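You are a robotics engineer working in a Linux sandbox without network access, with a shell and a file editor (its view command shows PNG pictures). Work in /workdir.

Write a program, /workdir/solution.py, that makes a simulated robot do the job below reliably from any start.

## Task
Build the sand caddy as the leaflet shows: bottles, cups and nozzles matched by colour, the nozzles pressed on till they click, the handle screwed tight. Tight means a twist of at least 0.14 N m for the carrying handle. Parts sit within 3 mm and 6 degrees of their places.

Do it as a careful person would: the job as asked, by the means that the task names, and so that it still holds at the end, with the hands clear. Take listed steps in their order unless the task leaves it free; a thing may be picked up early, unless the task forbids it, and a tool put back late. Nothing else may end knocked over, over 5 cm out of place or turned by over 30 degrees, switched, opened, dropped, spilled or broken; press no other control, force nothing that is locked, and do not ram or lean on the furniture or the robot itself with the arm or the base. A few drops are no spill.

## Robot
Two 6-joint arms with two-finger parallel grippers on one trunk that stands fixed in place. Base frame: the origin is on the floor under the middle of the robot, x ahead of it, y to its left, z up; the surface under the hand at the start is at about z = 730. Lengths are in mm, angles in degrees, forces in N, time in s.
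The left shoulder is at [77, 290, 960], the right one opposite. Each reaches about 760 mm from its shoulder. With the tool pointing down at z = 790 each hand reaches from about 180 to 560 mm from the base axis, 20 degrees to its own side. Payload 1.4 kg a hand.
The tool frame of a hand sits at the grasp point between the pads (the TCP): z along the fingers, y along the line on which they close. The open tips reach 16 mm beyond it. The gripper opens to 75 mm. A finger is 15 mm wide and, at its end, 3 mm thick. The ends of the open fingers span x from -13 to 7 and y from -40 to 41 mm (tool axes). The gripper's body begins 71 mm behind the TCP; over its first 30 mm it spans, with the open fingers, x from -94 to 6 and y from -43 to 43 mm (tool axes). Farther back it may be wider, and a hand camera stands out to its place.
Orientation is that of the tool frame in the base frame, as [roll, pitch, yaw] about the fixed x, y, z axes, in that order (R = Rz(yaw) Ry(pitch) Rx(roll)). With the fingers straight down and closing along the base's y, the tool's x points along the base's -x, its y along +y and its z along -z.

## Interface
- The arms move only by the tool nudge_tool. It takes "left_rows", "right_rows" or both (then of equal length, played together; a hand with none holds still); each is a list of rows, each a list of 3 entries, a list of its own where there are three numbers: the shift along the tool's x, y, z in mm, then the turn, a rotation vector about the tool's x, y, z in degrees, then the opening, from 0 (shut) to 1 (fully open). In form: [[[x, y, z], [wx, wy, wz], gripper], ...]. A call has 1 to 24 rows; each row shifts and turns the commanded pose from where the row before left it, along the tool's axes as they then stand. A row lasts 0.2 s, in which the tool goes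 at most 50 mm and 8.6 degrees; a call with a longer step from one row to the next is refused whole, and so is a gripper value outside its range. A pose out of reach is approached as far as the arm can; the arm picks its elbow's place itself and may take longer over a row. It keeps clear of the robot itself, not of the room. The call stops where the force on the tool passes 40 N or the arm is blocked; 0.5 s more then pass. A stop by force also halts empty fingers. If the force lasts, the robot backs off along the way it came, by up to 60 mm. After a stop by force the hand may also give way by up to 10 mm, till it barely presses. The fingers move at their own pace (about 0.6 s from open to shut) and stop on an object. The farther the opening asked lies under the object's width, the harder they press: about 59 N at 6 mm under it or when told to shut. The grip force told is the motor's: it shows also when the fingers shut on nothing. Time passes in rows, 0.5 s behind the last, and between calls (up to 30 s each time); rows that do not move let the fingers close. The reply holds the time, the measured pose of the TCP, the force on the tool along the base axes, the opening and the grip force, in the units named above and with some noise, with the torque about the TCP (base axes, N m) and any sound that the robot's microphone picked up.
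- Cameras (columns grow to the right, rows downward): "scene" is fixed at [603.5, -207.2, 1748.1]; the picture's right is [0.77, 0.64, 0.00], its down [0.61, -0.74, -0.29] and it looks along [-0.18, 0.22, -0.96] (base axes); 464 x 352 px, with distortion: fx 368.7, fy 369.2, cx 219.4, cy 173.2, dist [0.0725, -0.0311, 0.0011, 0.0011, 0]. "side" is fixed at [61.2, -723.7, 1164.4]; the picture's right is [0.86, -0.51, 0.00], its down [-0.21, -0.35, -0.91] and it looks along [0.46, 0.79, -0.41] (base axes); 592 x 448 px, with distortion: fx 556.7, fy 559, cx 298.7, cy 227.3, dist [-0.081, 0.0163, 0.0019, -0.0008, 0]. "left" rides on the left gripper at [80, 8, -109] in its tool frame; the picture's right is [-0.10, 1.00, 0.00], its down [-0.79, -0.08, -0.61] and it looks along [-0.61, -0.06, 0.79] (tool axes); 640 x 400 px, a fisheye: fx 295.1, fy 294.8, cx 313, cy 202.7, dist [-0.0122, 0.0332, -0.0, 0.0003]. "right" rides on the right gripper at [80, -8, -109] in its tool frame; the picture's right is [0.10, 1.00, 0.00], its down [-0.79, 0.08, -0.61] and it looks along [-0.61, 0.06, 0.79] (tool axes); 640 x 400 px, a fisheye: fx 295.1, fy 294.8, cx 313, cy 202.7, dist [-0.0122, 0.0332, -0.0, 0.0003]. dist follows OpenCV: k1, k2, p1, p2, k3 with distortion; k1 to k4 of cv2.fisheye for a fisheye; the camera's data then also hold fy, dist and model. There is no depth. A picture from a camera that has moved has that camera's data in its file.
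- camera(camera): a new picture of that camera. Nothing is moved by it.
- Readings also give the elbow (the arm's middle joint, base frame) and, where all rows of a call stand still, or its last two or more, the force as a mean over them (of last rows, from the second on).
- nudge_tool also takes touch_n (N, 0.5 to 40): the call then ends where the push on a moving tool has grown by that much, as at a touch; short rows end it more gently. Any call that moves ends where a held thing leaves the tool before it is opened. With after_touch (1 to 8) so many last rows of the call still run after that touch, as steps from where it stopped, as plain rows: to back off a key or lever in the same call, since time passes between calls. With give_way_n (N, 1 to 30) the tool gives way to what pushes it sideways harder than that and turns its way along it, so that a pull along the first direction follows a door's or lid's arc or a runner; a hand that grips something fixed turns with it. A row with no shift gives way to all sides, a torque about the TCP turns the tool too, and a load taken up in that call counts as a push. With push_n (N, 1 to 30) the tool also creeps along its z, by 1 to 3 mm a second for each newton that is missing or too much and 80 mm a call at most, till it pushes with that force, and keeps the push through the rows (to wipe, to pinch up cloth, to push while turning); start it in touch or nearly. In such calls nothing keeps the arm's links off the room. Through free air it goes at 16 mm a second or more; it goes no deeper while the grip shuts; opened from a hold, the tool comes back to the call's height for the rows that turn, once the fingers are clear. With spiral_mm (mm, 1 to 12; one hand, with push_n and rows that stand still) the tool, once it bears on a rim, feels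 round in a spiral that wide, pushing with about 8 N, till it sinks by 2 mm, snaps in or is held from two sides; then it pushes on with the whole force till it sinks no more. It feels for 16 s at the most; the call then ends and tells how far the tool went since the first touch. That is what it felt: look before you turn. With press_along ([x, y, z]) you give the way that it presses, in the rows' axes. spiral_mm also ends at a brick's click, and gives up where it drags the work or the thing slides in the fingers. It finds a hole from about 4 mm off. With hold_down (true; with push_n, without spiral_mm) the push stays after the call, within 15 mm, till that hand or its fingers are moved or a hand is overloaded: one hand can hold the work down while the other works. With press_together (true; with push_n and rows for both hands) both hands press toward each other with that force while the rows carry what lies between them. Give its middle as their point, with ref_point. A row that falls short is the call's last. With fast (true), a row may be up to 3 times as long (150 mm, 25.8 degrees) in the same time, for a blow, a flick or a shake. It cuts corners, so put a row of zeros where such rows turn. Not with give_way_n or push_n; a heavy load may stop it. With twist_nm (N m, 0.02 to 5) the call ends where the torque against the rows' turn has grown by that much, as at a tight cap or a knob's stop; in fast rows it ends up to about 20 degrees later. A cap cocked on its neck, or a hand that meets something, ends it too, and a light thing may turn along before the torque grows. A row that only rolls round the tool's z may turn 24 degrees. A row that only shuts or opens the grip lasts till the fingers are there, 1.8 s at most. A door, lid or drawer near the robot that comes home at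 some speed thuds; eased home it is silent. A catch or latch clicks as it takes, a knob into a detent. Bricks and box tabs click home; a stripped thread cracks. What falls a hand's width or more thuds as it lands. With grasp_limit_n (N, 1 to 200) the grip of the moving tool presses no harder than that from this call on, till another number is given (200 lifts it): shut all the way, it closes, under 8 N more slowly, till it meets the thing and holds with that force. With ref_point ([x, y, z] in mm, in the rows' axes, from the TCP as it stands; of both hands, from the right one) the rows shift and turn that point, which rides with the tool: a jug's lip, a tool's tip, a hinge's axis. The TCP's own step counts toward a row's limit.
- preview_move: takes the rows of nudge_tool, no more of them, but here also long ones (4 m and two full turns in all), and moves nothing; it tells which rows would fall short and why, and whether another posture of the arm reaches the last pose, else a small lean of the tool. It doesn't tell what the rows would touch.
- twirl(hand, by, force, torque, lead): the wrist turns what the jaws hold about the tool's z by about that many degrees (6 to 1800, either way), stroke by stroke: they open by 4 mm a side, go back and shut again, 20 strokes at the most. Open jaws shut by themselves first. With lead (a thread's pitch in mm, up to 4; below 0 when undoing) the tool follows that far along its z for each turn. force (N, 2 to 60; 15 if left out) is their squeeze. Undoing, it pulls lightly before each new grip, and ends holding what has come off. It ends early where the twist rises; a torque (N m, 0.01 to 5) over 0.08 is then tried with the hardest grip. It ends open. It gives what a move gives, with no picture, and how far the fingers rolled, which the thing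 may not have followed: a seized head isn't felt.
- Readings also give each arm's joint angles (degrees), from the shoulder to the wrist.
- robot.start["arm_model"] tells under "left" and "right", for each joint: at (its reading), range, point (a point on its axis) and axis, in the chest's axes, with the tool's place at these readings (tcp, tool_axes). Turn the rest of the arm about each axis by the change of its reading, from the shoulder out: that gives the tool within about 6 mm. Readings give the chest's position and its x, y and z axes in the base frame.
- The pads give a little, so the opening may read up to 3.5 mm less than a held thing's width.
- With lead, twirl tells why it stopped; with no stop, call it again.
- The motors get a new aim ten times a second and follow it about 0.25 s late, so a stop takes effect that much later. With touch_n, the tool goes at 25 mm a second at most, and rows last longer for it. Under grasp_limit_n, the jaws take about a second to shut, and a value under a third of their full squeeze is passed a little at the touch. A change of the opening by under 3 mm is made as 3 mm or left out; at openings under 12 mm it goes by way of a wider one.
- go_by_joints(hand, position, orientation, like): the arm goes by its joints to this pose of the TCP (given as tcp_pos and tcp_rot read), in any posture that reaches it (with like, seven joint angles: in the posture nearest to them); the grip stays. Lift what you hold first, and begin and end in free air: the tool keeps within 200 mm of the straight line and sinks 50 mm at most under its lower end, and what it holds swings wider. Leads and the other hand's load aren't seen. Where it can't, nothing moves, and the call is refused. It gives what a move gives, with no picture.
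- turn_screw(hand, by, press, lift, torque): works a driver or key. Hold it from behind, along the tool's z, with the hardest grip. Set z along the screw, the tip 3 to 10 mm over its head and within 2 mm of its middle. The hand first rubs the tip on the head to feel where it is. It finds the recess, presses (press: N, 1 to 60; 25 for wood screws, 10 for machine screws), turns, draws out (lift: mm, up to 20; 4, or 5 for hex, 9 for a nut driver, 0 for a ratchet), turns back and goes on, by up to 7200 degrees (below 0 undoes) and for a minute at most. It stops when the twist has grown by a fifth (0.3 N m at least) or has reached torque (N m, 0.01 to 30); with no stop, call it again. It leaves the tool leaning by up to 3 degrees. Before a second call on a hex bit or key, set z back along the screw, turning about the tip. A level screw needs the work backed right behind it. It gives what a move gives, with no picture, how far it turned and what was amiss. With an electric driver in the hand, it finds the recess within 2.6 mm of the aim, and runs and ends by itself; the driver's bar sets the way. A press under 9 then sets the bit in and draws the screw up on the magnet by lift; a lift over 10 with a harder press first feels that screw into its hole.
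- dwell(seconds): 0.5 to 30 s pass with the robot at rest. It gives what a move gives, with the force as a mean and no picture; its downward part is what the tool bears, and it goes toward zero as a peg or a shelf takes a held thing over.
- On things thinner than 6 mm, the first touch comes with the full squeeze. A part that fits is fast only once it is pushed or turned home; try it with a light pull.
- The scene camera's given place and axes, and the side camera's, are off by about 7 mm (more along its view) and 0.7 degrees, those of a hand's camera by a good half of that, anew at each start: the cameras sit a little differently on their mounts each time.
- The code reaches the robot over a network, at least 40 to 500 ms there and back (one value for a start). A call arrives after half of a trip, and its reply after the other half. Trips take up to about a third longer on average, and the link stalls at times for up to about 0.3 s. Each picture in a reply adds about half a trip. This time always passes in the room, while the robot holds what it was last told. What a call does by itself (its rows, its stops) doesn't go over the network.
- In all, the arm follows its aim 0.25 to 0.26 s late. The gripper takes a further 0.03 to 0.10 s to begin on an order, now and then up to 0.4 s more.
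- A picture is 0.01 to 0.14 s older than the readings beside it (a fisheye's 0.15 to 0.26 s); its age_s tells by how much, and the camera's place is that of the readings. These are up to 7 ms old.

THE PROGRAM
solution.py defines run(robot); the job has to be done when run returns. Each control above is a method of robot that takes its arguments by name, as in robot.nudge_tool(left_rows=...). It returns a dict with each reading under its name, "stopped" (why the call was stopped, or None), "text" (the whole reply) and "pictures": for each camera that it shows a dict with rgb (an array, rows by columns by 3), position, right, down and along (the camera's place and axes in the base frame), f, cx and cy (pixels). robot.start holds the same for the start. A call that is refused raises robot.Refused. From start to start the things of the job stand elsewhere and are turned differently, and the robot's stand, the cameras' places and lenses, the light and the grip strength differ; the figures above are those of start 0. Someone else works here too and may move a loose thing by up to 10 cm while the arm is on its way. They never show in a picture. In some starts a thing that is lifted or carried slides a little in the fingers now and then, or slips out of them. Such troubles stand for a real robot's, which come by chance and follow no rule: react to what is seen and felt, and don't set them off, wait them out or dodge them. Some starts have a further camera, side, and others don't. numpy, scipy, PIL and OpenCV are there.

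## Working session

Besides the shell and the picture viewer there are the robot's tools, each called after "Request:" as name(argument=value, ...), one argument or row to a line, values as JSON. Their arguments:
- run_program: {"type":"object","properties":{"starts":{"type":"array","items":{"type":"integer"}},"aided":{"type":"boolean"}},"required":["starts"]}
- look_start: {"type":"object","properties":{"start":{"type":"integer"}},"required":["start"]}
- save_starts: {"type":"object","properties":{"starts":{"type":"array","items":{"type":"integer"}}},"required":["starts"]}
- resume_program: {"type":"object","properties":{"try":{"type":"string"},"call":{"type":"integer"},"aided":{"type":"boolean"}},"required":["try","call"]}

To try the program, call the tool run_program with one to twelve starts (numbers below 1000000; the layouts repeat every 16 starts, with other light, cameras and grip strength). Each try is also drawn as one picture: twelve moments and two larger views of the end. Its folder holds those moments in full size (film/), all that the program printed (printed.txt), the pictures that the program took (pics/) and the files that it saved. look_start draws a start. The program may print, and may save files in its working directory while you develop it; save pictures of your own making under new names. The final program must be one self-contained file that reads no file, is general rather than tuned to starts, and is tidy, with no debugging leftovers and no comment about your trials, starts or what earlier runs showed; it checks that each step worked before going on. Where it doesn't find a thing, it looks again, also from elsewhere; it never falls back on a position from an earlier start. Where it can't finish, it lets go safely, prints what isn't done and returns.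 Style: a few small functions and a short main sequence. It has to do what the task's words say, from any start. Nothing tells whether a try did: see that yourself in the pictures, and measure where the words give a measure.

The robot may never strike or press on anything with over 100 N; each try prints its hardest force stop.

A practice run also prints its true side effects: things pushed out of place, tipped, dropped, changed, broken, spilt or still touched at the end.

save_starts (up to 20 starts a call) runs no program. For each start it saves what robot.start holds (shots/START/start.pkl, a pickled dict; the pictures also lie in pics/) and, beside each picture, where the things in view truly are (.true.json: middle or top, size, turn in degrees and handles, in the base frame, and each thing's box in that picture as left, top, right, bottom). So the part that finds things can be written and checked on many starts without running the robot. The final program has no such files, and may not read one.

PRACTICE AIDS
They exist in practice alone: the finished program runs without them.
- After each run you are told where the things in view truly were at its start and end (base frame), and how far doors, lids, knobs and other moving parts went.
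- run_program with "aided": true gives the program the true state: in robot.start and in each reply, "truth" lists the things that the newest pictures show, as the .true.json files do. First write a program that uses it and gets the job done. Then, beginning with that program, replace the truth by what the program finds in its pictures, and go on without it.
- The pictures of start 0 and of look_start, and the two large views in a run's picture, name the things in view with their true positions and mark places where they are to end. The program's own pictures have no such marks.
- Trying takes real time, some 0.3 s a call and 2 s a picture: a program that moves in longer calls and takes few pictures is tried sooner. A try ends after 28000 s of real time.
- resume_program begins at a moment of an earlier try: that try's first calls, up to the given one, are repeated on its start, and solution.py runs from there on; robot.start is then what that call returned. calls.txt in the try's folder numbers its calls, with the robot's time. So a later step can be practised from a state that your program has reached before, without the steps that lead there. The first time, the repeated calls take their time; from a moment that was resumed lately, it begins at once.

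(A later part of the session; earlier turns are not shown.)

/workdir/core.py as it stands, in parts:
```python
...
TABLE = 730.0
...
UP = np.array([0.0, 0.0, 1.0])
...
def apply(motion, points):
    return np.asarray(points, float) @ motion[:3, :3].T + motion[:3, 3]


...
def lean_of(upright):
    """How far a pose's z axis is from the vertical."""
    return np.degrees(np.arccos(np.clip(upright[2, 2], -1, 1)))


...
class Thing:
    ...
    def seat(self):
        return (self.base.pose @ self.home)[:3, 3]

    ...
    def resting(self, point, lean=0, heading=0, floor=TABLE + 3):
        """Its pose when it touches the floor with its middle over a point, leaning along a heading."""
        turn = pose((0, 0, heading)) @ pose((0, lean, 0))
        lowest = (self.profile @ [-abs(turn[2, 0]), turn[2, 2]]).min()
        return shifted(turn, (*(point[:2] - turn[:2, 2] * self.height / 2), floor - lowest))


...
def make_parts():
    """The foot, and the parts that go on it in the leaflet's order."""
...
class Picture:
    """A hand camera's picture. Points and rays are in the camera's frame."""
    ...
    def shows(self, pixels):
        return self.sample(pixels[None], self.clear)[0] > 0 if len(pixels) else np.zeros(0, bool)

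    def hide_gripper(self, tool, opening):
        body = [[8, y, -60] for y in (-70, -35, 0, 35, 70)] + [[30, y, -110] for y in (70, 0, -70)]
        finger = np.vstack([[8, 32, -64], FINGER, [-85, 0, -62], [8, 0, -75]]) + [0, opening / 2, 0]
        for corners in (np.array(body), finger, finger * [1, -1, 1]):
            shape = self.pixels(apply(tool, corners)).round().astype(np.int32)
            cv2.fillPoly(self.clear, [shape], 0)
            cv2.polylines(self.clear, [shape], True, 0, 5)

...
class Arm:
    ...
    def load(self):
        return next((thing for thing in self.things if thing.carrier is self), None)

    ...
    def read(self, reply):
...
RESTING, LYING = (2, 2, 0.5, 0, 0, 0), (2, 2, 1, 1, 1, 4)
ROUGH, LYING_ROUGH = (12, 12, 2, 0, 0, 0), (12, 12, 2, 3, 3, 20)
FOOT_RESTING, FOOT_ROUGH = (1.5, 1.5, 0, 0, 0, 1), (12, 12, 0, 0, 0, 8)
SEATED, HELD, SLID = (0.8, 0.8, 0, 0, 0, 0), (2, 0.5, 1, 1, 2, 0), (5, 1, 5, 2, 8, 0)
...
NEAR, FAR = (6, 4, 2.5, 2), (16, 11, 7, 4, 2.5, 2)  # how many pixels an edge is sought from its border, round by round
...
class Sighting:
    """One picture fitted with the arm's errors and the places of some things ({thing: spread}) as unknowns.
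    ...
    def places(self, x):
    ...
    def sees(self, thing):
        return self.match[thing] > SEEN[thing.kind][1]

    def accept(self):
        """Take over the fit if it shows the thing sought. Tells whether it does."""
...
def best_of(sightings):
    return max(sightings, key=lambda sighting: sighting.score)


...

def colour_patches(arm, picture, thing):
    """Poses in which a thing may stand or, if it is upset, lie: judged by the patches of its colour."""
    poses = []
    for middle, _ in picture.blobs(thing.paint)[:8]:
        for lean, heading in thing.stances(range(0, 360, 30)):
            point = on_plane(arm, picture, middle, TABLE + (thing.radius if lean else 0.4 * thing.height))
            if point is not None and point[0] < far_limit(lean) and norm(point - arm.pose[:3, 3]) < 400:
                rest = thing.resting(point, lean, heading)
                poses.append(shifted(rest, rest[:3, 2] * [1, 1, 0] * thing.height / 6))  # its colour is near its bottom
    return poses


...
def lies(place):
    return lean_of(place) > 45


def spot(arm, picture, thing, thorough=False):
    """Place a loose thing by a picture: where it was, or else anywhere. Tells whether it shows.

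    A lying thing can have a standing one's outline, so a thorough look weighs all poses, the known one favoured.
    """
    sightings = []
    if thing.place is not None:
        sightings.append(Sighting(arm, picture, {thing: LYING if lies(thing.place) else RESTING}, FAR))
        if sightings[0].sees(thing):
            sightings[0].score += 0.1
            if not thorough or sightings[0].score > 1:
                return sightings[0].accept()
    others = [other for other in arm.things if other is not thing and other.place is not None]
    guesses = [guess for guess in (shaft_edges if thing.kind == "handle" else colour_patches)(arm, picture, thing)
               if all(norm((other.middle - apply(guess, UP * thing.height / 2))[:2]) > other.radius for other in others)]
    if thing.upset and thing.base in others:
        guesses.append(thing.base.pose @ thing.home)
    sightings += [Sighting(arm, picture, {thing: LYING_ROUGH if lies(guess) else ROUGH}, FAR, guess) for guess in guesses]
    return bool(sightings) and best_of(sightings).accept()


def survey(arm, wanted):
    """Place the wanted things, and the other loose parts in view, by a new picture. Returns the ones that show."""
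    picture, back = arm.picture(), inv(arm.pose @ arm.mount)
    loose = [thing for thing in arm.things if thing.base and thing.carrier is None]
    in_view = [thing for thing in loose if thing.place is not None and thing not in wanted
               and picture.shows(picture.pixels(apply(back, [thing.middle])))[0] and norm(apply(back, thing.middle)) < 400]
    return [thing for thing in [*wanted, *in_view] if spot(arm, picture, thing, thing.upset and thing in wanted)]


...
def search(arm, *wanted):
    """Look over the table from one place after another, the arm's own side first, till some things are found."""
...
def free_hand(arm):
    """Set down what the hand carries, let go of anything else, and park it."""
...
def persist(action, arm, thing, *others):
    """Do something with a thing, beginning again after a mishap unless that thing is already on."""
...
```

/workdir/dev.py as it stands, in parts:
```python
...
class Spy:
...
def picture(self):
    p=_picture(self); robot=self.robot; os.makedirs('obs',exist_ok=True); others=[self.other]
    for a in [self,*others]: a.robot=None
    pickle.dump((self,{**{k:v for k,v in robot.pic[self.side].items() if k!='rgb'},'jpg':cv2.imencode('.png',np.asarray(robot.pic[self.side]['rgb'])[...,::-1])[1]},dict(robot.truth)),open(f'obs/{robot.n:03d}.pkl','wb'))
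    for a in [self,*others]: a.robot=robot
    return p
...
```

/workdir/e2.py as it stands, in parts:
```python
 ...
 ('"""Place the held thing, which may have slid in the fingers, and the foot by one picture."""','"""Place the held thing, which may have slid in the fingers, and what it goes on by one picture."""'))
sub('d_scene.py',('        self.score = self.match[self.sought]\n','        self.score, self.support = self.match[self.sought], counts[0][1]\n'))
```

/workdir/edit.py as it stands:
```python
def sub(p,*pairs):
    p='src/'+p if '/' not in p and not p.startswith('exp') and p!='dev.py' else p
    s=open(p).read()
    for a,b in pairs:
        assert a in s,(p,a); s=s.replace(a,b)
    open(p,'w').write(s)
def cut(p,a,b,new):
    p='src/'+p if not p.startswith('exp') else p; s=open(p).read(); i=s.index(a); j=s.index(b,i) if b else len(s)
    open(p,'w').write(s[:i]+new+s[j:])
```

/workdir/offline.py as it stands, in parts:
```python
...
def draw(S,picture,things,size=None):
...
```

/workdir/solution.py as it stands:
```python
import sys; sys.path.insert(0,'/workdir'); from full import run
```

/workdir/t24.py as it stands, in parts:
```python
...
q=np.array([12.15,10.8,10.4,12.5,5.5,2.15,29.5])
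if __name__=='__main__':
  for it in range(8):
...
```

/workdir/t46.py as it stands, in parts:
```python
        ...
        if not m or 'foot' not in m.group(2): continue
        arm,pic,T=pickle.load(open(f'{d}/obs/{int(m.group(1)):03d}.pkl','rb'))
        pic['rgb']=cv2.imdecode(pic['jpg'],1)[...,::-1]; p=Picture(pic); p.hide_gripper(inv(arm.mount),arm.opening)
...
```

View /workdir/pics/m.png

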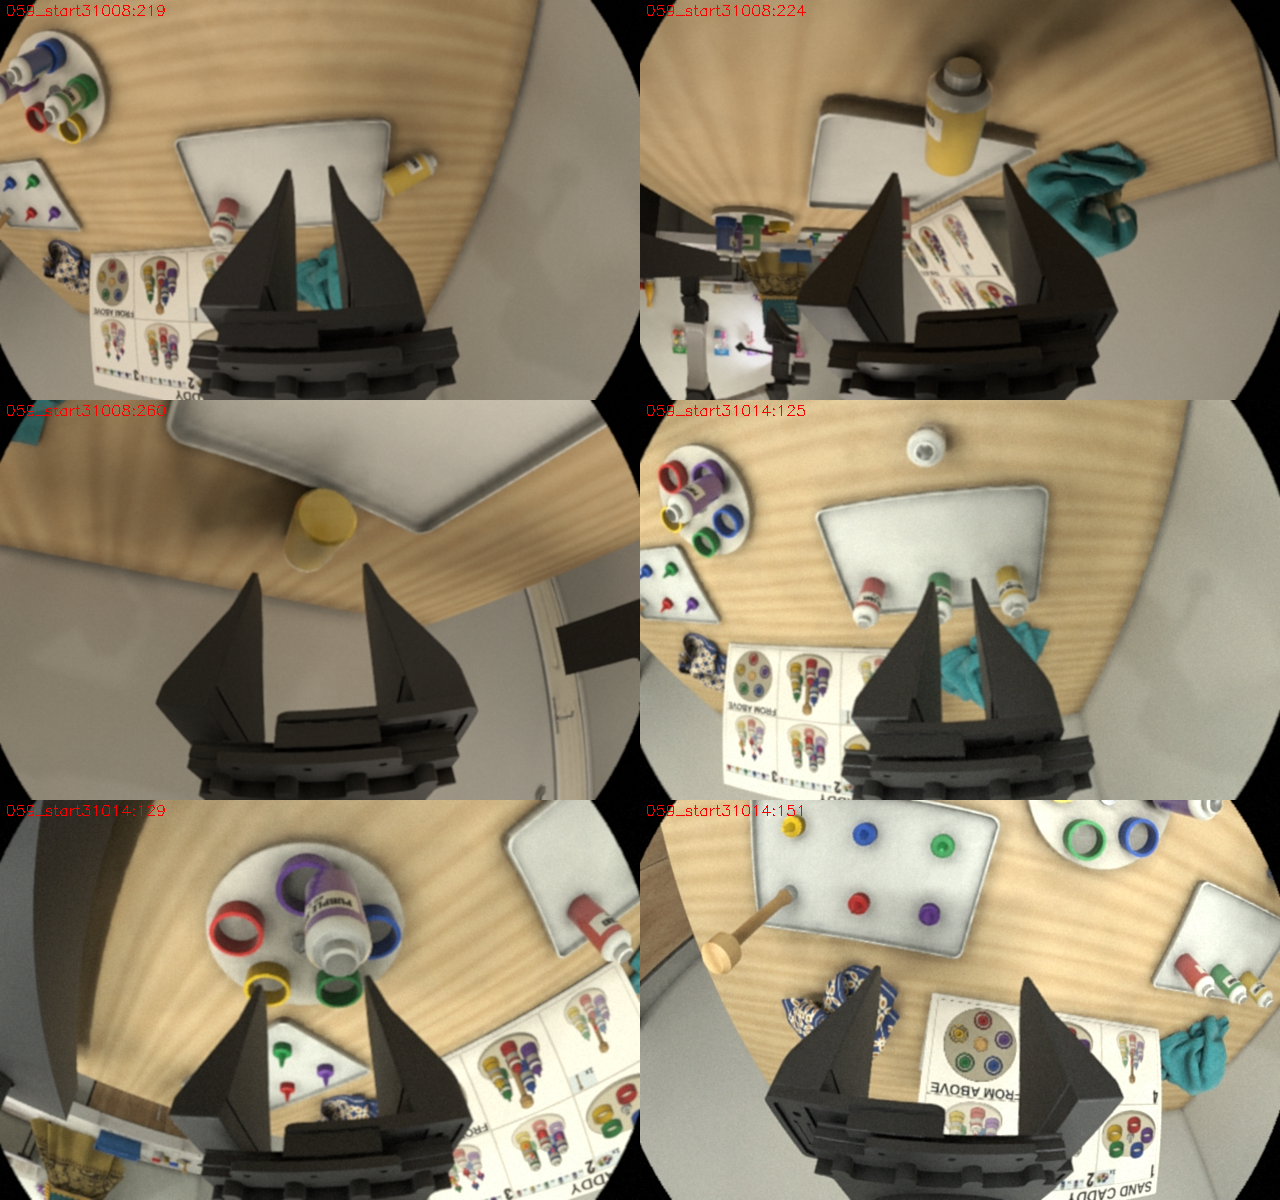

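```bash
cd /workdir && python3 - <<'EOF'
import glob,re,os
n=0
for d in sorted(glob.glob('runs/0[3-5]*_start*')):
    if not os.path.exists(d+'/dev.txt'): continue
    L=open(d+'/dev.txt').read().split('\n')
    if not any(l.startswith('SAVED before_purple_bottle') for l in L): continue
    n+=1
    for i,l in enumerate(L):
        m=re.match(r'PRINT Trying again: the (.*) has slipped',l)
        if m:
            nxt=[x for x in L[i:] if x.startswith('PICK_UP '+m.group(1))]
            prev=[x for x in L[:i] if x.startswith('PICK_UP '+m.group(1))]
            row=[x for x in L[:i] if 'left the tool' in x]
            done=any('is built' in x for x in L)
            t=lambda x: x.split('true')[-1].strip()[:60]
            print(d[5:],m.group(1),'|',row[-1].split('row')[1][:4] if row else '', '|', t(prev[-1]).split(']')[0] if prev else '','->',t(nxt[0]) if nxt else None,'OK' if done else 'FAIL')
print(n)
EOF
```

```text
030_start1 green nozzle |  | ([468.0, -231.0, 749.0 -> ([444.0, -22.0, 743.0], 1.0, 90, [728.0, 757.0]) OK
030_start1 green nozzle |  4 ( | ([444.0, -22.0, 743.0 -> ([254.0, -205.0, 745.0], 82.0, 0, [730.0, 761.0]) OK
030_start1 green nozzle |  4 ( | ([254.0, -205.0, 745.0 -> ([254.0, -205.0, 745.0], 81.0, 0, [730.0, 761.0]) OK
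030_start1 green nozzle |  4 ( | ([254.0, -205.0, 745.0 -> ([324.0, -131.0, 743.0], -108.0, 90, [725.0, 760.0]) OK
030_start2 purple bottle |  | ([414.0, 369.0, 772.0 -> ([411.0, 367.0, 772.0], -64.0, 0, [734.0, 811.0]) FAIL
030_start2 yellow bottle |  4 ( | ([495.0, 510.0, 772.0 -> None FAIL
032_start10 blue bottle |  | ([223.0, 341.0, 768.0 -> ([297.0, 343.0, 747.0], 97.0, 90, [728.0, 766.0]) OK
032_start10 red bottle |  | ([502.0, 217.0, 772.0 -> ([370.0, 120.0, 747.0], 68.0, 90, [725.0, 769.0]) OK
032_start10 red bottle |  | ([252.0, 180.0, 768.0 -> ([268.0, 31.0, 787.0], 161.0, 11, [744.0, 829.0]) OK
032_start10 purple nozzle |  | ([503.0, -192.0, 749.0 -> ([472.0, -110.0, 745.0], -82.0, 0, [730.0, 761.0]) OK
032_start11 yellow bottle |  | ([535.0, 458.0, 772.0 -> ([447.0, 167.0, 747.0], -53.0, 90, [724.0, 770.0]) OK
032_start11 handle |  | ([559.0, -292.0, 812.0 -> ([440.0, -93.0, 751.0], 19.0, 90, [732.0, 771.0]) OK
032_start11 handle |  | ([440.0, -93.0, 751.0 -> ([319.0, -121.0, 744.0], 156.0, 87, [718.0, 771.0]) OK
032_start14 purple bottle |  | ([420.0, 206.0, 772.0 -> ([449.0, 9.0, 747.0], -75.0, 90, [725.0, 769.0]) OK
032_start14 blue bottle |  | ([227.0, 301.0, 768.0 -> ([321.0, 213.0, 747.0], -146.0, 90, [728.0, 766.0]) OK
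032_start14 yellow bottle |  | ([505.0, 345.0, 772.0 -> ([513.0, 351.0, 751.0], -127.0, 90, [733.0, 769.0]) OK
032_start14 yellow bottle |  3 ( | ([513.0, 351.0, 751.0 -> ([507.0, 349.0, 751.0], -130.0, 90, [728.0, 774.0]) OK
032_start14 red bottle |  3 ( | ([504.0, 157.0, 772.0 -> ([382.0, 71.0, 747.0], -76.0, 90, [726.0, 768.0]) OKTraceback (most recent call last):
  File "<stdin>", line 16, in <module>
IndexError: list index out of range
```

```bash
cd /workdir && cat > slips.py <<'EOF'
import glob,re,os,sys
n=0
for d in sorted(glob.glob('runs/0[3-9]*_start*')):
    if int(d[5:8])<int(sys.argv[1]) or not os.path.exists(d+'/dev.txt'): continue
    if 'chaos' in open(d+'/solution.py').read(): continue
    L=open(d+'/dev.txt').read().split('\n')
    if not any(l.startswith('SAVED before_purple_bottle') for l in L): continue
    n+=1
    for i,l in enumerate(L):
        m=re.match(r'PRINT Trying again: the (.*) has slipped',l)
        if m:
            nxt=[x for x in L[i:] if x.startswith('PICK_UP '+m.group(1))]
            prev=[x for x in L[:i] if x.startswith('PICK_UP '+m.group(1))]
            row=[x for x in L[i-6:i] if 'left the tool' in x]
            done=any('is built' in x for x in L)
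            t=lambda x: x.split('true')[-1].strip()[:60]
            print(d[5:],m.group(1),'|',re.findall(r'row \d+',row[-1])[:1] if row else '', '|', t(prev[-1]).split(']')[0] if prev else '','->',t(nxt[0]) if nxt else None,'OK' if done else 'FAIL')
print(n)
EOF
python3 slips.py 33; cat chaos.py
```

```text
034_start101 yellow nozzle | ['row 11'] | ([268.0, -185.0, 745.0 -> None FAIL
040_start7000 purple bottle |  | ([404.0, 280.0, 772.0 -> None FAIL
040_start7009 green bottle |  | ([558.0, 261.0, 772.0 -> None FAIL
050_start7013 yellow bottle | ['row 4'] | ([505.0, 355.0, 772.0 -> ([506.0, 355.0, 772.0], -66.0, 0, [734.0, 811.0]) OK
053_start7036 green bottle |  | ([507.0, 328.0, 772.0 -> ([283.0, 313.0, 768.0], -28.0, 0, [730.0, 807.0]) OK
058_start7048 purple bottle |  | ([404.0, 280.0, 772.0 -> ([288.0, 262.0, 768.0], -68.0, 0, [730.0, 807.0]) OK
058_start7052 green bottle | ['row 6'] | ([507.0, 328.0, 772.0 -> ([286.0, 195.0, 768.0], -123.0, 0, [730.0, 807.0]) OK
058_start7055 red bottle | ['row 4'] | ([503.0, 227.0, 772.0 -> ([492.0, 234.0, 772.0], -132.0, 0, [734.0, 811.0]) OK
059_start31008 yellow bottle | ['row 5'] | ([553.0, 415.0, 772.0 -> ([498.0, 492.0, 753.0], 177.0, 104, [721.0, 784.0]) FAIL
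059_start31009 purple bottle | ['row 3'] | ([475.0, 210.0, 772.0 -> ([284.0, 200.0, 768.0], -81.0, 0, [730.0, 807.0]) OK
059_start31014 purple bottle | ['row 15'] | ([419.0, 275.0, 772.0 -> ([299.0, 63.0, 800.0], -97.0, 0, [762.0, 839.0]) FAIL
059_start31017 green bottle | ['row 6'] | ([507.0, 256.0, 772.0 -> ([289.0, 214.0, 768.0], -151.0, 0, [730.0, 807.0]) OK
059_start31018 blue bottle | ['row 3'] | ([223.0, 341.0, 768.0 -> ([242.0, 364.0, 768.0], 88.0, 0, [730.0, 807.0]) OK
115
"""The whole program, with drops injected into some carries."""
from dev import *
import dev
class Chaos(Spy):
    def __init__(s,robot,chance):
        super().__init__(robot); s.rng=np.random.default_rng(int(abs(robot.start['left_tcp_pos'][0])*10)+SEED[0]); s.fuse=None; s.held=None; s.chance=chance; s.drops=0
    def nudge_tool(s,**kw):
        side='left' if 'left_rows' in kw else 'right'; rows=kw[side+'_rows']; arm=[a for a in ARMS if a.side==side][0]; load=arm.load
        plain=Spy.__getattr__(s,'nudge_tool')
        if load is not None and load.kind!='foot' and rows[0][2]==0:
            if load is not s.held:
                s.held=load; s.fuse=int(s.rng.integers(3,18)) if s.rng.random()<s.chance[load.kind] and s.drops<4 else None
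            if s.fuse is not None:
                if s.fuse<len(rows):
                    k=s.fuse; s.fuse=None; s.drops+=1; w=(load.width+14)/75
                    new=rows[:k]+[[r[0],r[1],w] for r in rows[k:k+2]]+[[[0,0,0],[0,0,0],w]]*2+[[[0,0,0],[0,0,0],0]]*2
                    r=dict(plain(**{side+'_rows':new[:24]})); r['stopped']='slipped'; log('CHAOS dropped',load.name,'call',s.n,'from',load.pose[:3,3]); return r
                s.fuse-=len(rows)
        elif load is None and s.held is not None and s.held.carrier not in ARMS: s.held=None
        return plain(**kw)
SEED=[0]
def run(robot):
    core.run(Chaos(robot,{'bottle':0.25,'nozzle':0.25,'handle':0.5})); save(ARMS,'end')
```

```bash
cd /workdir && cp -r src src_v7 && cat edit.py build.py offline.py | head -60 && python3 - <<'EOF'
from edit import *
sub('d_scene.py',
('''ROUGH, LYING_ROUGH = (12, 12, 2, 0, 0, 0), (12, 12, 2, 3, 3, 20)
''','''ROUGH, LYING_ROUGH, PROPPED = (12, 12, 2, 0, 0, 0), (12, 12, 2, 3, 3, 20), (10, 10, 8, 12, 12, 12)
'''),
('''def colour_patches(arm, picture, thing):
    """Poses in which a thing may stand or, if it is upset, lie: judged by the patches of its colour."""''',
'''def colour_patches(arm, picture, thing, floor=TABLE + 3):
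    """Poses in which a thing may stand on a floor or, if it is upset, lie there: judged by the patches of its colour."""'''),
('''middle, TABLE + (thing.radius if lean else 0.4 * thing.height))''','''middle, floor - 3 + (thing.radius if lean else 0.4 * thing.height))'''),
('''rest = thing.resting(point, lean, heading)
                poses''','''rest = thing.resting(point, lean, heading, floor)
                poses'''))
cut('d_scene.py','def spot(','def survey(','''def likely_poses(arm, picture, thing):
    """Where a loose thing may be: on the table, clear of the others, or, if it is upset, in or on what it goes on."""
    def over(other, guess):
        return norm((other.middle - apply(guess, UP * thing.height / 2))[:2]) < other.radius

    others = [other for other in arm.things if other is not thing and other.place is not None]
    on_table = (shaft_edges if thing.kind == "handle" else colour_patches)(arm, picture, thing)
    poses = [guess for guess in on_table if not any(over(other, guess) for other in others)]
    if thing.upset and thing.base in others:
        on_top = colour_patches(arm, picture, thing, thing.seat[2] + thing.entry)
        poses += [thing.base.pose @ thing.home, *(guess for guess in on_top if over(thing.base, guess))]
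    return poses


def spot(arm, picture, thing, thorough=False):
    """Place a loose thing by a picture: where it was, or else anywhere. Tells whether it shows.

    A lying thing can have a standing one's outline, so a thorough look weighs all poses: the known one is favoured,
    and one that is propped up on something has to fit clearly better than a level one.
    """
    sightings = []
    if thing.place is not None:
        sightings.append(Sighting(arm, picture, {thing: LYING if lies(thing.place) else RESTING}, FAR))
        if sightings[0].sees(thing):
            sightings[0].score += 0.1
            if not thorough or sightings[0].score > 1:
                return sightings[0].accept()
    sightings += [Sighting(arm, picture, {thing: LYING_ROUGH if lies(guess) else ROUGH}, FAR, guess)
                  for guess in likely_poses(arm, picture, thing)]
    if thorough:
        for level in sorted(sightings, key=lambda sighting: -sighting.score)[:4]:
            sightings.append(Sighting(arm, picture, {thing: PROPPED}, FAR, level.places(level.x)[thing]))
            sightings[-1].score -= 0.15
    return bool(sightings) and best_of(sightings).accept()


''')
EOF
python3 build.py; diff core.py core_v7.py | wc -l
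```

```text
def sub(p,*pairs):
    p='src/'+p if '/' not in p and not p.startswith('exp') and p!='dev.py' else p
    s=open(p).read()
    for a,b in pairs:
        assert a in s,(p,a); s=s.replace(a,b)
    open(p,'w').write(s)
def cut(p,a,b,new):
    p='src/'+p if not p.startswith('exp') else p; s=open(p).read(); i=s.index(a); j=s.index(b,i) if b else len(s)
    open(p,'w').write(s[:i]+new+s[j:])
import glob,sys
open('core.py','w').write(''.join(open(f).read() for f in sorted(glob.glob('src/*.py'))).rstrip()+'\n')
import pickle,types,json,glob
from core import *
np.set_printoptions(precision=2,suppress=True,linewidth=220)
def truth(s):
    T={}
    for f in glob.glob(f'shots/{s}/pics/*.true.json'):
        d=json.load(open(f)); d=d if isinstance(d,list) else d.get('things',d)
        for t in d: T[t['name']]=t
    return T
def setup(s,side):
    st=pickle.load(open(f'shots/{s}/start.pkl','rb')); T=truth(s)
    foot=make_foot(); B=[make_bottle(c) for c in COLOURS]; N=[make_nozzle(c) for c in COLOURS]; H=make_handle()
    A=Arm(types.SimpleNamespace(start=st),side,[foot,*B,*N,H]); A.calibrate_mount()
    p=Picture(st['pictures'][side]); p.hide_gripper(inv(A.mount),A.opening)
    foot.put(pose((0,0,T['caddy foot']['yaw']-90),(*T['caddy foot']['centre'][:2],730)))
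    g=guess_foot(A,p,24); A.errors[BASE]=change(pose(at=-A.base)@foot.pose@inv(g)@pose(at=A.base))
    Sighting(A,p,{foot:STILL},FAR).accept()
    tp={}
    for t in B+N+[H]:
        d=T.get({'handle':'carrying handle'}.get(t.name,t.name.replace('bottle','sand bottle')))
        if d: tp[t]=pose(at=(*d['centre'][:2],d['foot_top_z'][0]))
    return A,p,foot,B,N,H,tp
def from_run(run,ckpt,call,side,opening=52):
    n,arms=pickle.load(open(f'runs/{run}/{ckpt}.pkl','rb')); A=arms[side=='right']
    st=pickle.load(open('shots/0/start.pkl','rb')); A0=Arm(types.SimpleNamespace(start=st),side,[])
    d=json.load(open(f'runs/{run}/pics/{call:03d}_{side}.json')); d['rgb']=cv2.imread(f'runs/{run}/pics/{call:03d}_{side}.png')[...,::-1]
    cam=pose(Rotation.from_matrix(np.transpose([d['right'],d['down'],d['along']])).as_matrix(),d['position'])
    A.links=A.motors=A.solve(cam@inv(A0.mount),None,lambda a:A.chain(a)[0]); A.opening=opening
    p=Picture(d); p.hide_gripper(inv(A.mount),opening); return A,p
def draw(S,picture,things,size=None):
    im=cv2.resize(np.clip(picture.rgb,0,255).astype(np.uint8)[...,::-1],None,fx=3,fy=3,interpolation=cv2.INTER_CUBIC)
    scene=dict(zip(S.before,S.in_camera(S.x,S.before)))
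    for t in things:
        p,n,pa=outline(picture,scene,t)
        if not len(p): continue
        uv=picture.pixels(apply(scene[t],p)); off,w=picture.edges(uv,n,pa,2)
        for u,o,ww in zip(uv,off,w): cv2.circle(im,tuple(((u+.5)*3-.5).round().astype(int).tolist()),1,(255,255,255) if ww>0 and abs(o)<1.1 else (0,0,255),-1)
    if size:
        u=picture.pixels(apply(scene[things[0]],UP*things[0].height/2))*3; im=cv2.getRectSubPix(im,(size,size),tuple(u.tolist()))
        cv2.putText(im,f'{S.match[things[0]]:.2f}',(3,18),0,.6,(255,0,255),2)
    return im
def obs(run):
    """All looks of a run: (call, arm, picture, truth)."""
    import os
    O=sorted(glob.glob(f'runs/{run}/obs/*.pkl')); P=[f for f in sorted(glob.glob(f'runs/{run}/pics/*.png')) if not os.path.basename(f).startswith('000') and f.endswith(('left.png','right.png'))]
    out=[]
    for o in O:
        A,d,T=pickle.load(open(o,'rb'))
        f,B,N,H=make_parts()
52
```

```bash
cd /workdir && cat > t52.py <<'EOF'
import sys,glob,pickle,copy,time,cv2,numpy as np,core,core_v7
from core import *
np.set_printoptions(precision=0,suppress=True,linewidth=220)
def loadobs(f):
    A,d,T=pickle.load(open(f,'rb')); d['rgb']=cv2.imdecode(d['jpg'],1)[...,::-1]
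    fresh=make_parts(); fresh=[fresh[0],*fresh[1],*fresh[2],fresh[3]]
    for t,new in zip(A.things,fresh):
        for k,v in vars(new).items():
            if k not in ('carrier','place','base','berth') and (k!='upset' or k not in vars(t)): setattr(t,k,v)
    p=Picture(d); p.hide_gripper(inv(A.mount),A.opening); return A,p,T
def tr(T,thing): return T.get({'handle':'carrying handle'}.get(thing.name,thing.name.replace('bottle','sand bottle')))
if __name__=='__main__':
    run,name,lo,hi=sys.argv[1],sys.argv[2],int(sys.argv[3]),int(sys.argv[4])
    for f in sorted(glob.glob(f'runs/{run}/obs/*.pkl'),key=lambda f:int(f.split('/')[-1][:-4])):
        n=int(f.split('/')[-1][:-4])
        if not lo<=n<=hi: continue
        A,p,T=loadobs(f); thing=[t for t in A.things if t.name==name][0]; known=thing.place is not None
        last=[]; b=core.best_of
        def spy(ss): last[:]=ss; return b(ss)
        core.best_of=spy; t0=time.time(); ok=spot(A,p,thing,True); core.best_of=b; t=tr(T,thing)
        lev=max([s.match[thing] for s in last if len(s.x)!=33 or s.score==s.match[thing] or s.score>s.match[thing]],default=0); pro=max([s.match[thing] for s in last if s.score<s.match[thing]],default=0)
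        print(n,A.side,'known' if known else '-----',f'level {lev:.2f} propped {pro:.2f} n={len(last)}',ok and (thing.middle,round(lean_of(thing.pose))),'true',t['centre'],t['tilt'],f'{time.time()-t0:.1f}s')
EOF
python3 t52.py 059_start31008 "yellow bottle" 210 335 & python3 t52.py 059_start31014 "purple bottle" 116 260 > /tmp/o2; wait; cat /tmp/o2
```

```text
213 left ----- level 0.18 propped 0.28 n=19 False true [498.0, 492.0, 753.0] 104 1.5s
216 left ----- level 0.26 propped 0.27 n=18 False true [498.0, 492.0, 753.0] 104 1.4s
219 left ----- level 0.63 propped 0.80 n=31 (array([509., 482., 745.]), 103) true [498.0, 492.0, 753.0] 104 2.3s
224 left known level 0.41 propped 0.41 n=32 False true [498.0, 492.0, 753.0] 104 2.7s
228 left ----- level 0.54 propped 0.71 n=31 (array([509., 481., 749.]), 102) true [498.0, 492.0, 753.0] 104 2.4s
233 left known level 0.39 propped 0.42 n=32 False true [498.0, 492.0, 753.0] 104 2.8s
237 left ----- level 0.60 propped 0.79 n=31 (array([509., 482., 750.]), 104) true [498.0, 492.0, 753.0] 104 2.5s
242 left known level 0.37 propped 0.34 n=45 False true [498.0, 492.0, 753.0] 104 4.1s
246 left ----- level 0.18 propped 0.20 n=31 False true [498.0, 492.0, 753.0] 104 2.4s
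249 left ----- level 0.21 propped 0.25 n=19 False true [498.0, 492.0, 753.0] 104 1.5s
252 left ----- level 0.24 propped 0.25 n=18 False true [498.0, 492.0, 753.0] 104 1.5s
255 left ----- level 0.71 propped 0.75 n=31 (array([515., 468., 750.]), 91) true [498.0, 492.0, 753.0] 104 2.4s
260 left known level 0.28 propped 0.40 n=19 False true [498.0, 492.0, 753.0] 104 1.6s
264 left ----- level 0.54 propped 0.73 n=31 (array([508., 481., 749.]), 102) true [498.0, 492.0, 753.0] 104 2.4s
269 left known level 0.39 propped 0.39 n=45 False true [498.0, 492.0, 753.0] 104 3.9s
273 left ----- level 0.59 propped 0.76 n=31 (array([509., 482., 750.]), 104) true [498.0, 492.0, 753.0] 104 2.4s
278 left known level 0.37 propped 0.57 n=45 (array([506., 484., 752.]), 103) true [498.0, 492.0, 753.0] 104 3.9s
282 left ----- level 0.16 propped 0.20 n=31 False true [498.0, 492.0, 753.0] 104 2.3s
285 left ----- level 0.22 propped 0.29 n=19 False true [498.0, 492.0, 753.0] 104 1.5s
288 left ----- level 0.22 propped 0.27 n=18 False true [498.0, 492.0, 753.0] 104 1.4s
291 left ----- level 0.77 propped 0.84 n=31 (array([514., 469., 750.]), 88) true [498.0, 492.0, 753.0] 104 2.4s
296 left known level 0.27 propped 0.29 n=19 False true [498.0, 492.0, 753.0] 104 1.6s
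300 left ----- level 0.54 propped 0.71 n=31 (array([509., 482., 749.]), 102) true [498.0, 492.0, 753.0] 104 2.4s
305 left known level 0.39 propped 0.41 n=32 False true [498.0, 492.0, 753.0] 104 2.8s
309 left ----- level 0.60 propped 0.77 n=31 (array([508., 482., 750.]), 104) true [498.0, 492.0, 753.0] 104 2.4s
314 left known level 0.35 propped 0.40 n=32 False true [498.0, 492.0, 753.0] 104 2.8s
318 left ----- level 0.18 propped 0.18 n=31 False true [498.0, 492.0, 753.0] 104 2.2s
321 left ----- level 0.24 propped 0.27 n=19 False true [498.0, 492.0, 753.0] 104 1.5s
324 left ----- level 0.25 propped 0.24 n=18 False true [498.0, 492.0, 753.0] 104 1.4s
327 left ----- level 0.74 propped 0.84 n=31 (array([514., 468., 750.]), 88) true [498.0, 492.0, 753.0] 104 2.4s
332 left known level 0.27 propped 0.31 n=19 False true [498.0, 492.0, 753.0] 104 1.6s
119 left ----- level 0.19 propped 0.14 n=14 False true [299.0, 63.0, 800.0] 0 1.0s
122 left ----- level 0.65 propped 0.65 n=32 (array([299.,  71., 800.]), 0) true [299.0, 63.0, 800.0] 0 2.5s
125 left ----- level 0.66 propped 0.72 n=18 (array([298.,  74., 801.]), 0) true [299.0, 63.0, 800.0] 0 1.4s
129 left known level 0.74 propped 0.76 n=41 (array([299.,  72., 802.]), 0) true [299.0, 63.0, 800.0] 0 3.5s
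132 left ----- level 0.68 propped 0.68 n=40 (array([299.,  72., 800.]), 0) true [299.0, 63.0, 800.0] 0 3.2s
135 left ----- level 0.00 propped 0.00 n=18 False true [299.0, 63.0, 800.0] 0 1.3s
138 left ----- level 0.34 propped 0.36 n=26 False true [299.0, 63.0, 800.0] 0 2.1s
141 left ----- level 0.21 propped 0.15 n=14 False true [299.0, 63.0, 800.0] 0 1.0s
144 left ----- level 0.71 propped 0.69 n=32 (array([299.,  71., 801.]), 0) true [299.0, 63.0, 800.0] 0 2.7s
147 left ----- level 0.69 propped 0.69 n=18 (array([299.,  73., 801.]), 0) true [299.0, 63.0, 800.0] 0 1.5s
151 right ----- level 0.10 propped 0.12 n=31 False true [299.0, 63.0, 800.0] 0 2.4s
154 right ----- level 0.46 propped 0.44 n=27 (array([294.,  63., 778.]), 90) true [299.0, 63.0, 800.0] 0 2.1s
159 left known level 0.73 propped 0.69 n=54 (array([299.,  72., 801.]), 0) true [299.0, 63.0, 800.0] 0 4.7s
162 left ----- level 0.22 propped 0.33 n=27 False true [299.0, 63.0, 800.0] 0 2.1s
165 left ----- level 0.00 propped 0.00 n=18 False true [299.0, 63.0, 800.0] 0 1.2s
168 left ----- level 0.33 propped 0.40 n=27 False true [299.0, 63.0, 800.0] 0 2.1s
171 left ----- level 0.14 propped 0.14 n=13 False true [299.0, 63.0, 800.0] 0 0.9s
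174 left ----- level 0.67 propped 0.61 n=32 (array([299.,  71., 800.]), 0) true [299.0, 63.0, 800.0] 0 2.6s
177 left ----- level 0.72 propped 0.72 n=18 (array([299.,  73., 801.]), 0) true [299.0, 63.0, 800.0] 0 1.4s
181 right ----- level 0.25 propped 0.31 n=14 False true [299.0, 63.0, 800.0] 0 1.0s
184 right ----- level 0.41 propped 0.37 n=26 False true [299.0, 63.0, 800.0] 0 2.0s
187 right ----- level 0.07 propped 0.06 n=13 False true [299.0, 63.0, 800.0] 0 0.9s
190 right ----- level 0.41 propped 0.42 n=4 False true [299.0, 63.0, 800.0] 0 0.3s
193 right ----- level 0.00 propped 0.00 n=31 False true [299.0, 63.0, 800.0] 0 2.2s
196 right ----- level 0.47 propped 0.51 n=27 (array([296.,  64., 778.]), 90) true [299.0, 63.0, 800.0] 0 2.0s
200 left ----- level 0.76 propped 0.76 n=38 (array([299.,  72., 800.]), 0) true [299.0, 63.0, 800.0] 0 3.1s
203 left ----- level 0.00 propped 0.00 n=18 False true [299.0, 63.0, 800.0] 0 1.3s
206 left ----- level 0.30 propped 0.45 n=27 (array([299.,  68., 780.]), 83) true [299.0, 63.0, 800.0] 0 2.2s
209 left ----- level 0.25 propped 0.22 n=13 False true [299.0, 63.0, 800.0] 0 0.9s
212 left ----- level 0.66 propped 0.64 n=32 (array([299.,  71., 801.]), 0) true [299.0, 63.0, 800.0] 0 2.6s
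215 left ----- level 0.72 propped 0.73 n=18 (array([300.,  72., 801.]), 0) true [299.0, 63.0, 800.0] 0 1.5s
219 right ----- level 0.25 propped 0.25 n=14 False true [299.0, 63.0, 800.0] 0 1.1s
222 right ----- level 0.42 propped 0.41 n=26 False true [299.0, 63.0, 800.0] 0 2.0s
225 right ----- level 0.07 propped 0.08 n=13 False true [299.0, 63.0, 800.0] 0 0.9s
228 right ----- level 0.43 propped 0.43 n=4 (array([296.,  57., 782.]), 0) true [299.0, 63.0, 800.0] 0 0.3s
233 left known level 0.70 propped 0.75 n=50 (array([298.,  72., 802.]), 0) true [299.0, 63.0, 800.0] 0 4.3s
236 left ----- level 0.19 propped 0.64 n=26 (array([301.,  63., 786.]), 2) true [299.0, 63.0, 800.0] 0 2.1s
239 left ----- level 0.00 propped 0.00 n=18 False true [299.0, 63.0, 800.0] 0 1.3s
242 left ----- level 0.31 propped 0.38 n=18 False true [299.0, 63.0, 800.0] 0 1.3s
245 left ----- level 0.19 propped 0.19 n=13 False true [299.0, 63.0, 800.0] 0 1.0s
248 left ----- level 0.66 propped 0.61 n=32 (array([299.,  71., 801.]), 0) true [299.0, 63.0, 800.0] 0 2.6s
251 left ----- level 0.65 propped 0.66 n=18 (array([299.,  72., 801.]), 0) true [299.0, 63.0, 800.0] 0 1.4s
255 right ----- level 0.12 propped 0.12 n=32 False true [299.0, 63.0, 800.0] 0 2.4s
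258 right ----- level 0.46 propped 0.47 n=27 (array([296.,  64., 778.]), 90) true [299.0, 63.0, 800.0] 0 2.0s
```

```bash
cd /workdir && cat > t53.py <<'EOF'
from t52 import *
from offline import draw
run='059_start31008'; name='yellow bottle'; ims=[]
for far,near in ((219,224),(228,233),(237,242),(237,260),(264,269),(273,278)):
    A,p,T=loadobs(f'runs/{run}/obs/{far}.pkl'); th=[t for t in A.things if t.name==name][0]; spot(A,p,th,True); pl=th.place
    A,p,T=loadobs(f'runs/{run}/obs/{near}.pkl'); th=[t for t in A.things if t.name==name][0]; th.place=pl
    S=Sighting(A,p,{th:LYING},FAR); S2=Sighting(A,p,{th:PROPPED},FAR)
    print(far,near,th.middle,round(S.score,2),round(S2.score,2),apply(S2.places(S2.x)[th],UP*38.5),lean_of(S2.places(S2.x)[th]))
    ims.append(draw(S2,p,[th],480))
cv2.imwrite('pics/m.png',np.vstack([np.hstack(ims[:3]),np.hstack(ims[3:])]))
EOF
python3 t53.py
```

```text
219 224 [509.39 482.47 745.42] 0.28 0.55 [505.75 483.22 752.23] 103.2683097354839
228 233 [509.11 481.23 749.16] 0.59 0.57 [505.63 483.77 752.11] 103.42024935625615
237 242 [508.81 482.42 749.53] 0.57 0.51 [504.35 486.63 752.79] 103.13229745750397
237 260 [508.81 482.42 749.53] 0.35 0.4 [507.18 479.62 753.43] 106.36034537287163
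264 269 [507.78 480.77 749.22] 0.58 0.54 [506.12 483.05 752.  ] 103.56938121085875
273 278 [508.57 482.14 749.72] 0.59 0.58 [505.63 483.96 752.36] 103.23751691644242
```

View /workdir/pics/m.png

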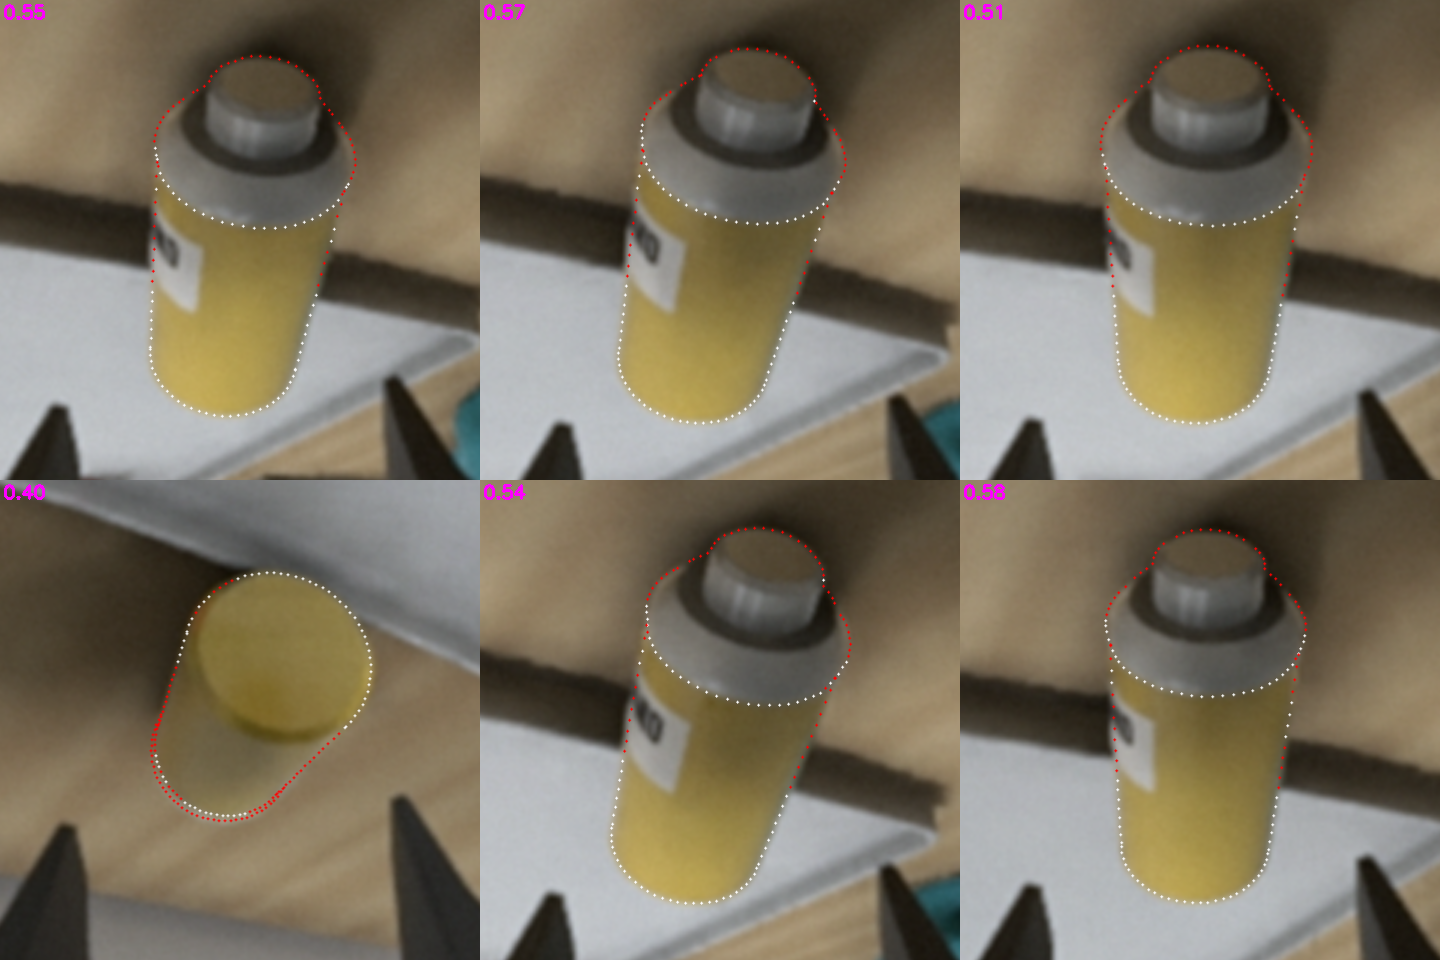

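```bash
cd /workdir && python3 - <<'EOF'
from edit import *
sub('d_scene.py',
('''    return max(sightings, key=lambda sighting: sighting.score)
''','''    return max(sightings, key=lambda sighting: (sighting.sees(sighting.sought), sighting.score))
'''),
('''        for level in sorted(sightings, key=lambda sighting: -sighting.score)[:4]:
''','''        for level in sightings[:1] + sorted(sightings[1:], key=lambda sighting: -sighting.score)[:3]:
'''))
EOF
python3 build.py; grep -n "best_of" core.py
cat > t54.py <<'EOF'
"""Old and new spot on all looks with upset things in aided runs."""
from t52 import *
import core_v7, re, os
from multiprocessing import Pool
def old_spot(arm,picture,thing):
    sightings=[]
    if thing.place is not None:
        sightings.append(Sighting(arm, picture, {thing: LYING if lies(thing.place) else RESTING}, FAR))
        if sightings[0].sees(thing):
            sightings[0].score += 0.1
            if sightings[0].score > 1: return sightings[0].accept()
    others = [other for other in arm.things if other is not thing and other.place is not None]
    guesses = [guess for guess in (shaft_edges if thing.kind == "handle" else colour_patches)(arm, picture, thing)
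               if all(norm((other.middle - apply(guess, UP * thing.height / 2))[:2]) > other.radius for other in others)]
    if thing.upset and thing.base in others: guesses.append(thing.base.pose @ thing.home)
    sightings += [Sighting(arm, picture, {thing: LYING_ROUGH if lies(guess) else ROUGH}, FAR, guess) for guess in guesses]
    return bool(sightings) and max(sightings,key=lambda s:s.score).accept()
def job(a):
    f,name=a; out=[]
    for fn in (old_spot,lambda A,p,t: spot(A,p,t,True)):
        A,p,T=loadobs(f); thing=[t for t in A.things if t.name==name][0]
        if not thing.upset: return None
        known=thing.place is not None; ok=fn(A,p,thing); out.append(ok and (thing.middle,round(lean_of(thing.pose))))
    t=tr(T,thing); return f,name,known,out,t and (np.array(t['centre']),t['tilt'])
jobs=[]
for run in sys.argv[1:]:
  for d in sorted(glob.glob(f'runs/{run}*')):
    if not os.path.exists(d+'/dev.txt'): continue
    seen=set()
    for l in open(d+'/dev.txt'):
        m=re.search(r'best of \d+ \(lean \d+\) \d+ call (\d+) ([a-z ]+):',l)
        if m and (m.group(1),m.group(2)) not in seen and len(seen)<45:
            seen.add((m.group(1),m.group(2))); f=f'{d}/obs/{int(m.group(1)):03d}.pkl'
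            if os.path.exists(f): jobs.append((f,m.group(2)))
print(len(jobs)); same=0
for r in Pool(2).imap(job,jobs):
    if r is None: continue
    f,name,known,(o,n),t=r
    if (not o and not n) or (o and n and norm(o[0]-n[0])<0.5): same+=1; continue
    print(f[5:].replace('/obs','').replace('.pkl',''),name,'known' if known else '-----','old',o,'new',n,'true',t,flush=True)
print('same',same)
EOF
for d in runs/0[3-5]*_start*; do grep -l chaos $d/solution.py; done | cut -d/ -f2 | cut -c1-3 | uniq -c
```

```text
739:def best_of(sightings):
854:    return bool(sightings) and best_of(sightings).accept()
      6 030
      6 032
```

```bash
cd /workdir && OMP_NUM_THREADS=1 timeout 560 python3 t54.py 030 032 050_start7013 053_start7036 058 059_start31009 059_start31017 059_start31018 2>&1 | cut -c1-220
```

```text
530
030_start2/144 blue bottle known old (array([364.,  86., 865.]), 0) new (array([362.,  87., 868.]), 1) true (array([363.,  87., 867.]), 0)
032_start10/334 red bottle known old (array([274.,  38., 785.]), 0) new (array([272.,  35., 787.]), 9) true (array([268.,  31., 787.]), 11)
032_start10/343 red bottle known old (array([268.,  32., 867.]), 0) new (array([267.,  29., 867.]), 6) true (array([264.,  23., 866.]), 5)
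032_start11/532 handle ----- old False new (array([ 319., -119.,  738.]), 93) true (array([ 319., -121.,  744.]), 87)
032_start11/539 handle known old False new (array([ 317., -112.,  743.]), 87) true (array([ 319., -121.,  744.]), 87)
032_start11/543 handle ----- old (array([ 315., -120.,  747.]), 86) new (array([ 317., -116.,  737.]), 89) true (array([ 319., -121.,  744.]), 87)
032_start11/548 handle known old (array([ 312., -127.,  746.]), 87) new (array([ 315., -117.,  743.]), 87) true (array([ 319., -121.,  744.]), 87)
032_start7/424 handle known old False new (array([ 498., -486.,  814.]), 3) true (array([ 480., -467.,  812.]), 0)
same 173
```

```bash
cd /workdir && cat > goon.py <<'EOF'
"""Go on with the job from the state kept with a picture."""
from dev import *
FROM=open('/workdir/goon.txt').read().split()
def run(robot):
    robot=Spy(robot); A,_,_=pickle.load(open(f'/workdir/runs/{FROM[0]}/obs/{FROM[1]}.pkl','rb')); robot.n=int(FROM[1])
    left,right=sorted([A,A.other],key=lambda a:a.side); ARMS[:]=[left,right]
    for a in ARMS: a.robot=robot
    foot,*parts=left.things
    for part in [p for p in parts if not p.is_on][:int(FROM[2])]:
        core.persist(core.put_on,left if part.kind=='bottle' else right,part,foot)
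    for a in ARMS: core.free_hand(a)
EOF
echo "import sys; sys.path.insert(0,'/workdir'); from goon import run" > solution.py; echo "059_start31008 213 2" > goon.txt; sed -n 210,216p runs/059_start31008/calls.txt | cut -c1-150;  sed -n 117,121p runs/059_start31014/calls.txt | cut -c1-150
```

```text
210 326.6 s nudge_tool
211 330.8 s nudge_tool
212 331.8 s nudge_tool
213 332.1 s camera
214 336.4 s nudge_tool
215 337.5 s nudge_tool
216 337.8 s camera
117 167.0 s nudge_tool
118 167.8 s nudge_tool
119 167.9 s camera
120 172.9 s nudge_tool
121 173.7 s nudge_tool
```

Request:
resume_program(
  try="059_start31008",
  call=213,
  aided=true,
)

```text
start 31008: the program ran to its end; ended at 539 s after 121 calls; force stops 0; side effects: none; picture: runs/060_start31008/film.png
truly, at the start (base frame, mm): caddy foot middle [512.0, 38.0, 747.0], turned 28.0 degrees; red sand bottle middle [553.0, 227.0, 772.0], turned -140.0 degrees; yellow sand bottle middle [553.0, 415.0, 772.0], turned -65.0 degrees; green sand bottle middle [555.0, 321.0, 772.0], turned -90.0 degrees; blue sand bottle middle [295.0, 350.0, 768.0], turned 129.0 degrees; purple sand bottle middle [469.0, 275.0, 772.0], turned -65.0 degrees; red nozzle middle [532.0, -252.0, 749.0], turned -94.0 degrees; yellow nozzle middle [440.0, -332.0, 749.0], turned -94.0 degrees; green nozzle middle [454.0, -163.0, 749.0], turned -94.0 degrees; blue nozzle middle [448.0, -247.0, 749.0], turned -94.0 degrees; purple nozzle middle [536.0, -167.0, 749.0], turned -94.0 degrees; carrying handle middle [525.0, -347.0, 812.0], turned -94.0 degrees; bottle tray middle [513.0, 321.0, 737.0], turned -90.0 degrees; nozzle tray middle [492.0, -254.0, 738.0], turned -94.0 degrees
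truly, at the end (base frame, mm): caddy foot middle [314.0, 23.0, 747.0], turned 26.0 degrees; red sand bottle middle [338.0, -26.0, 782.0], turned -141.0 degrees; yellow sand bottle middle [369.0, 32.0, 782.0], turned -173.0 degrees; green sand bottle middle [323.0, 79.0, 782.0], turned -112.0 degrees; blue sand bottle middle [265.0, 49.0, 782.0], turned 48.0 degrees; purple sand bottle middle [273.0, -15.0, 782.0], turned -116.0 degrees; red nozzle middle [532.0, -252.0, 749.0], turned -94.0 degrees; yellow nozzle middle [440.0, -332.0, 749.0], turned -94.0 degrees; green nozzle middle [454.0, -163.0, 749.0], turned -94.0 degrees; blue nozzle middle [448.0, -247.0, 749.0], turned -94.0 degrees; purple nozzle middle [536.0, -167.0, 749.0], turned -94.0 degrees; carrying handle middle [525.0, -347.0, 812.0], turned -94.0 degrees; nozzle tray middle [492.0, -254.0, 738.0], turned -94.0 degrees; bottle tray middle [513.0, 321.0, 737.0], turned -90.0 degrees
```

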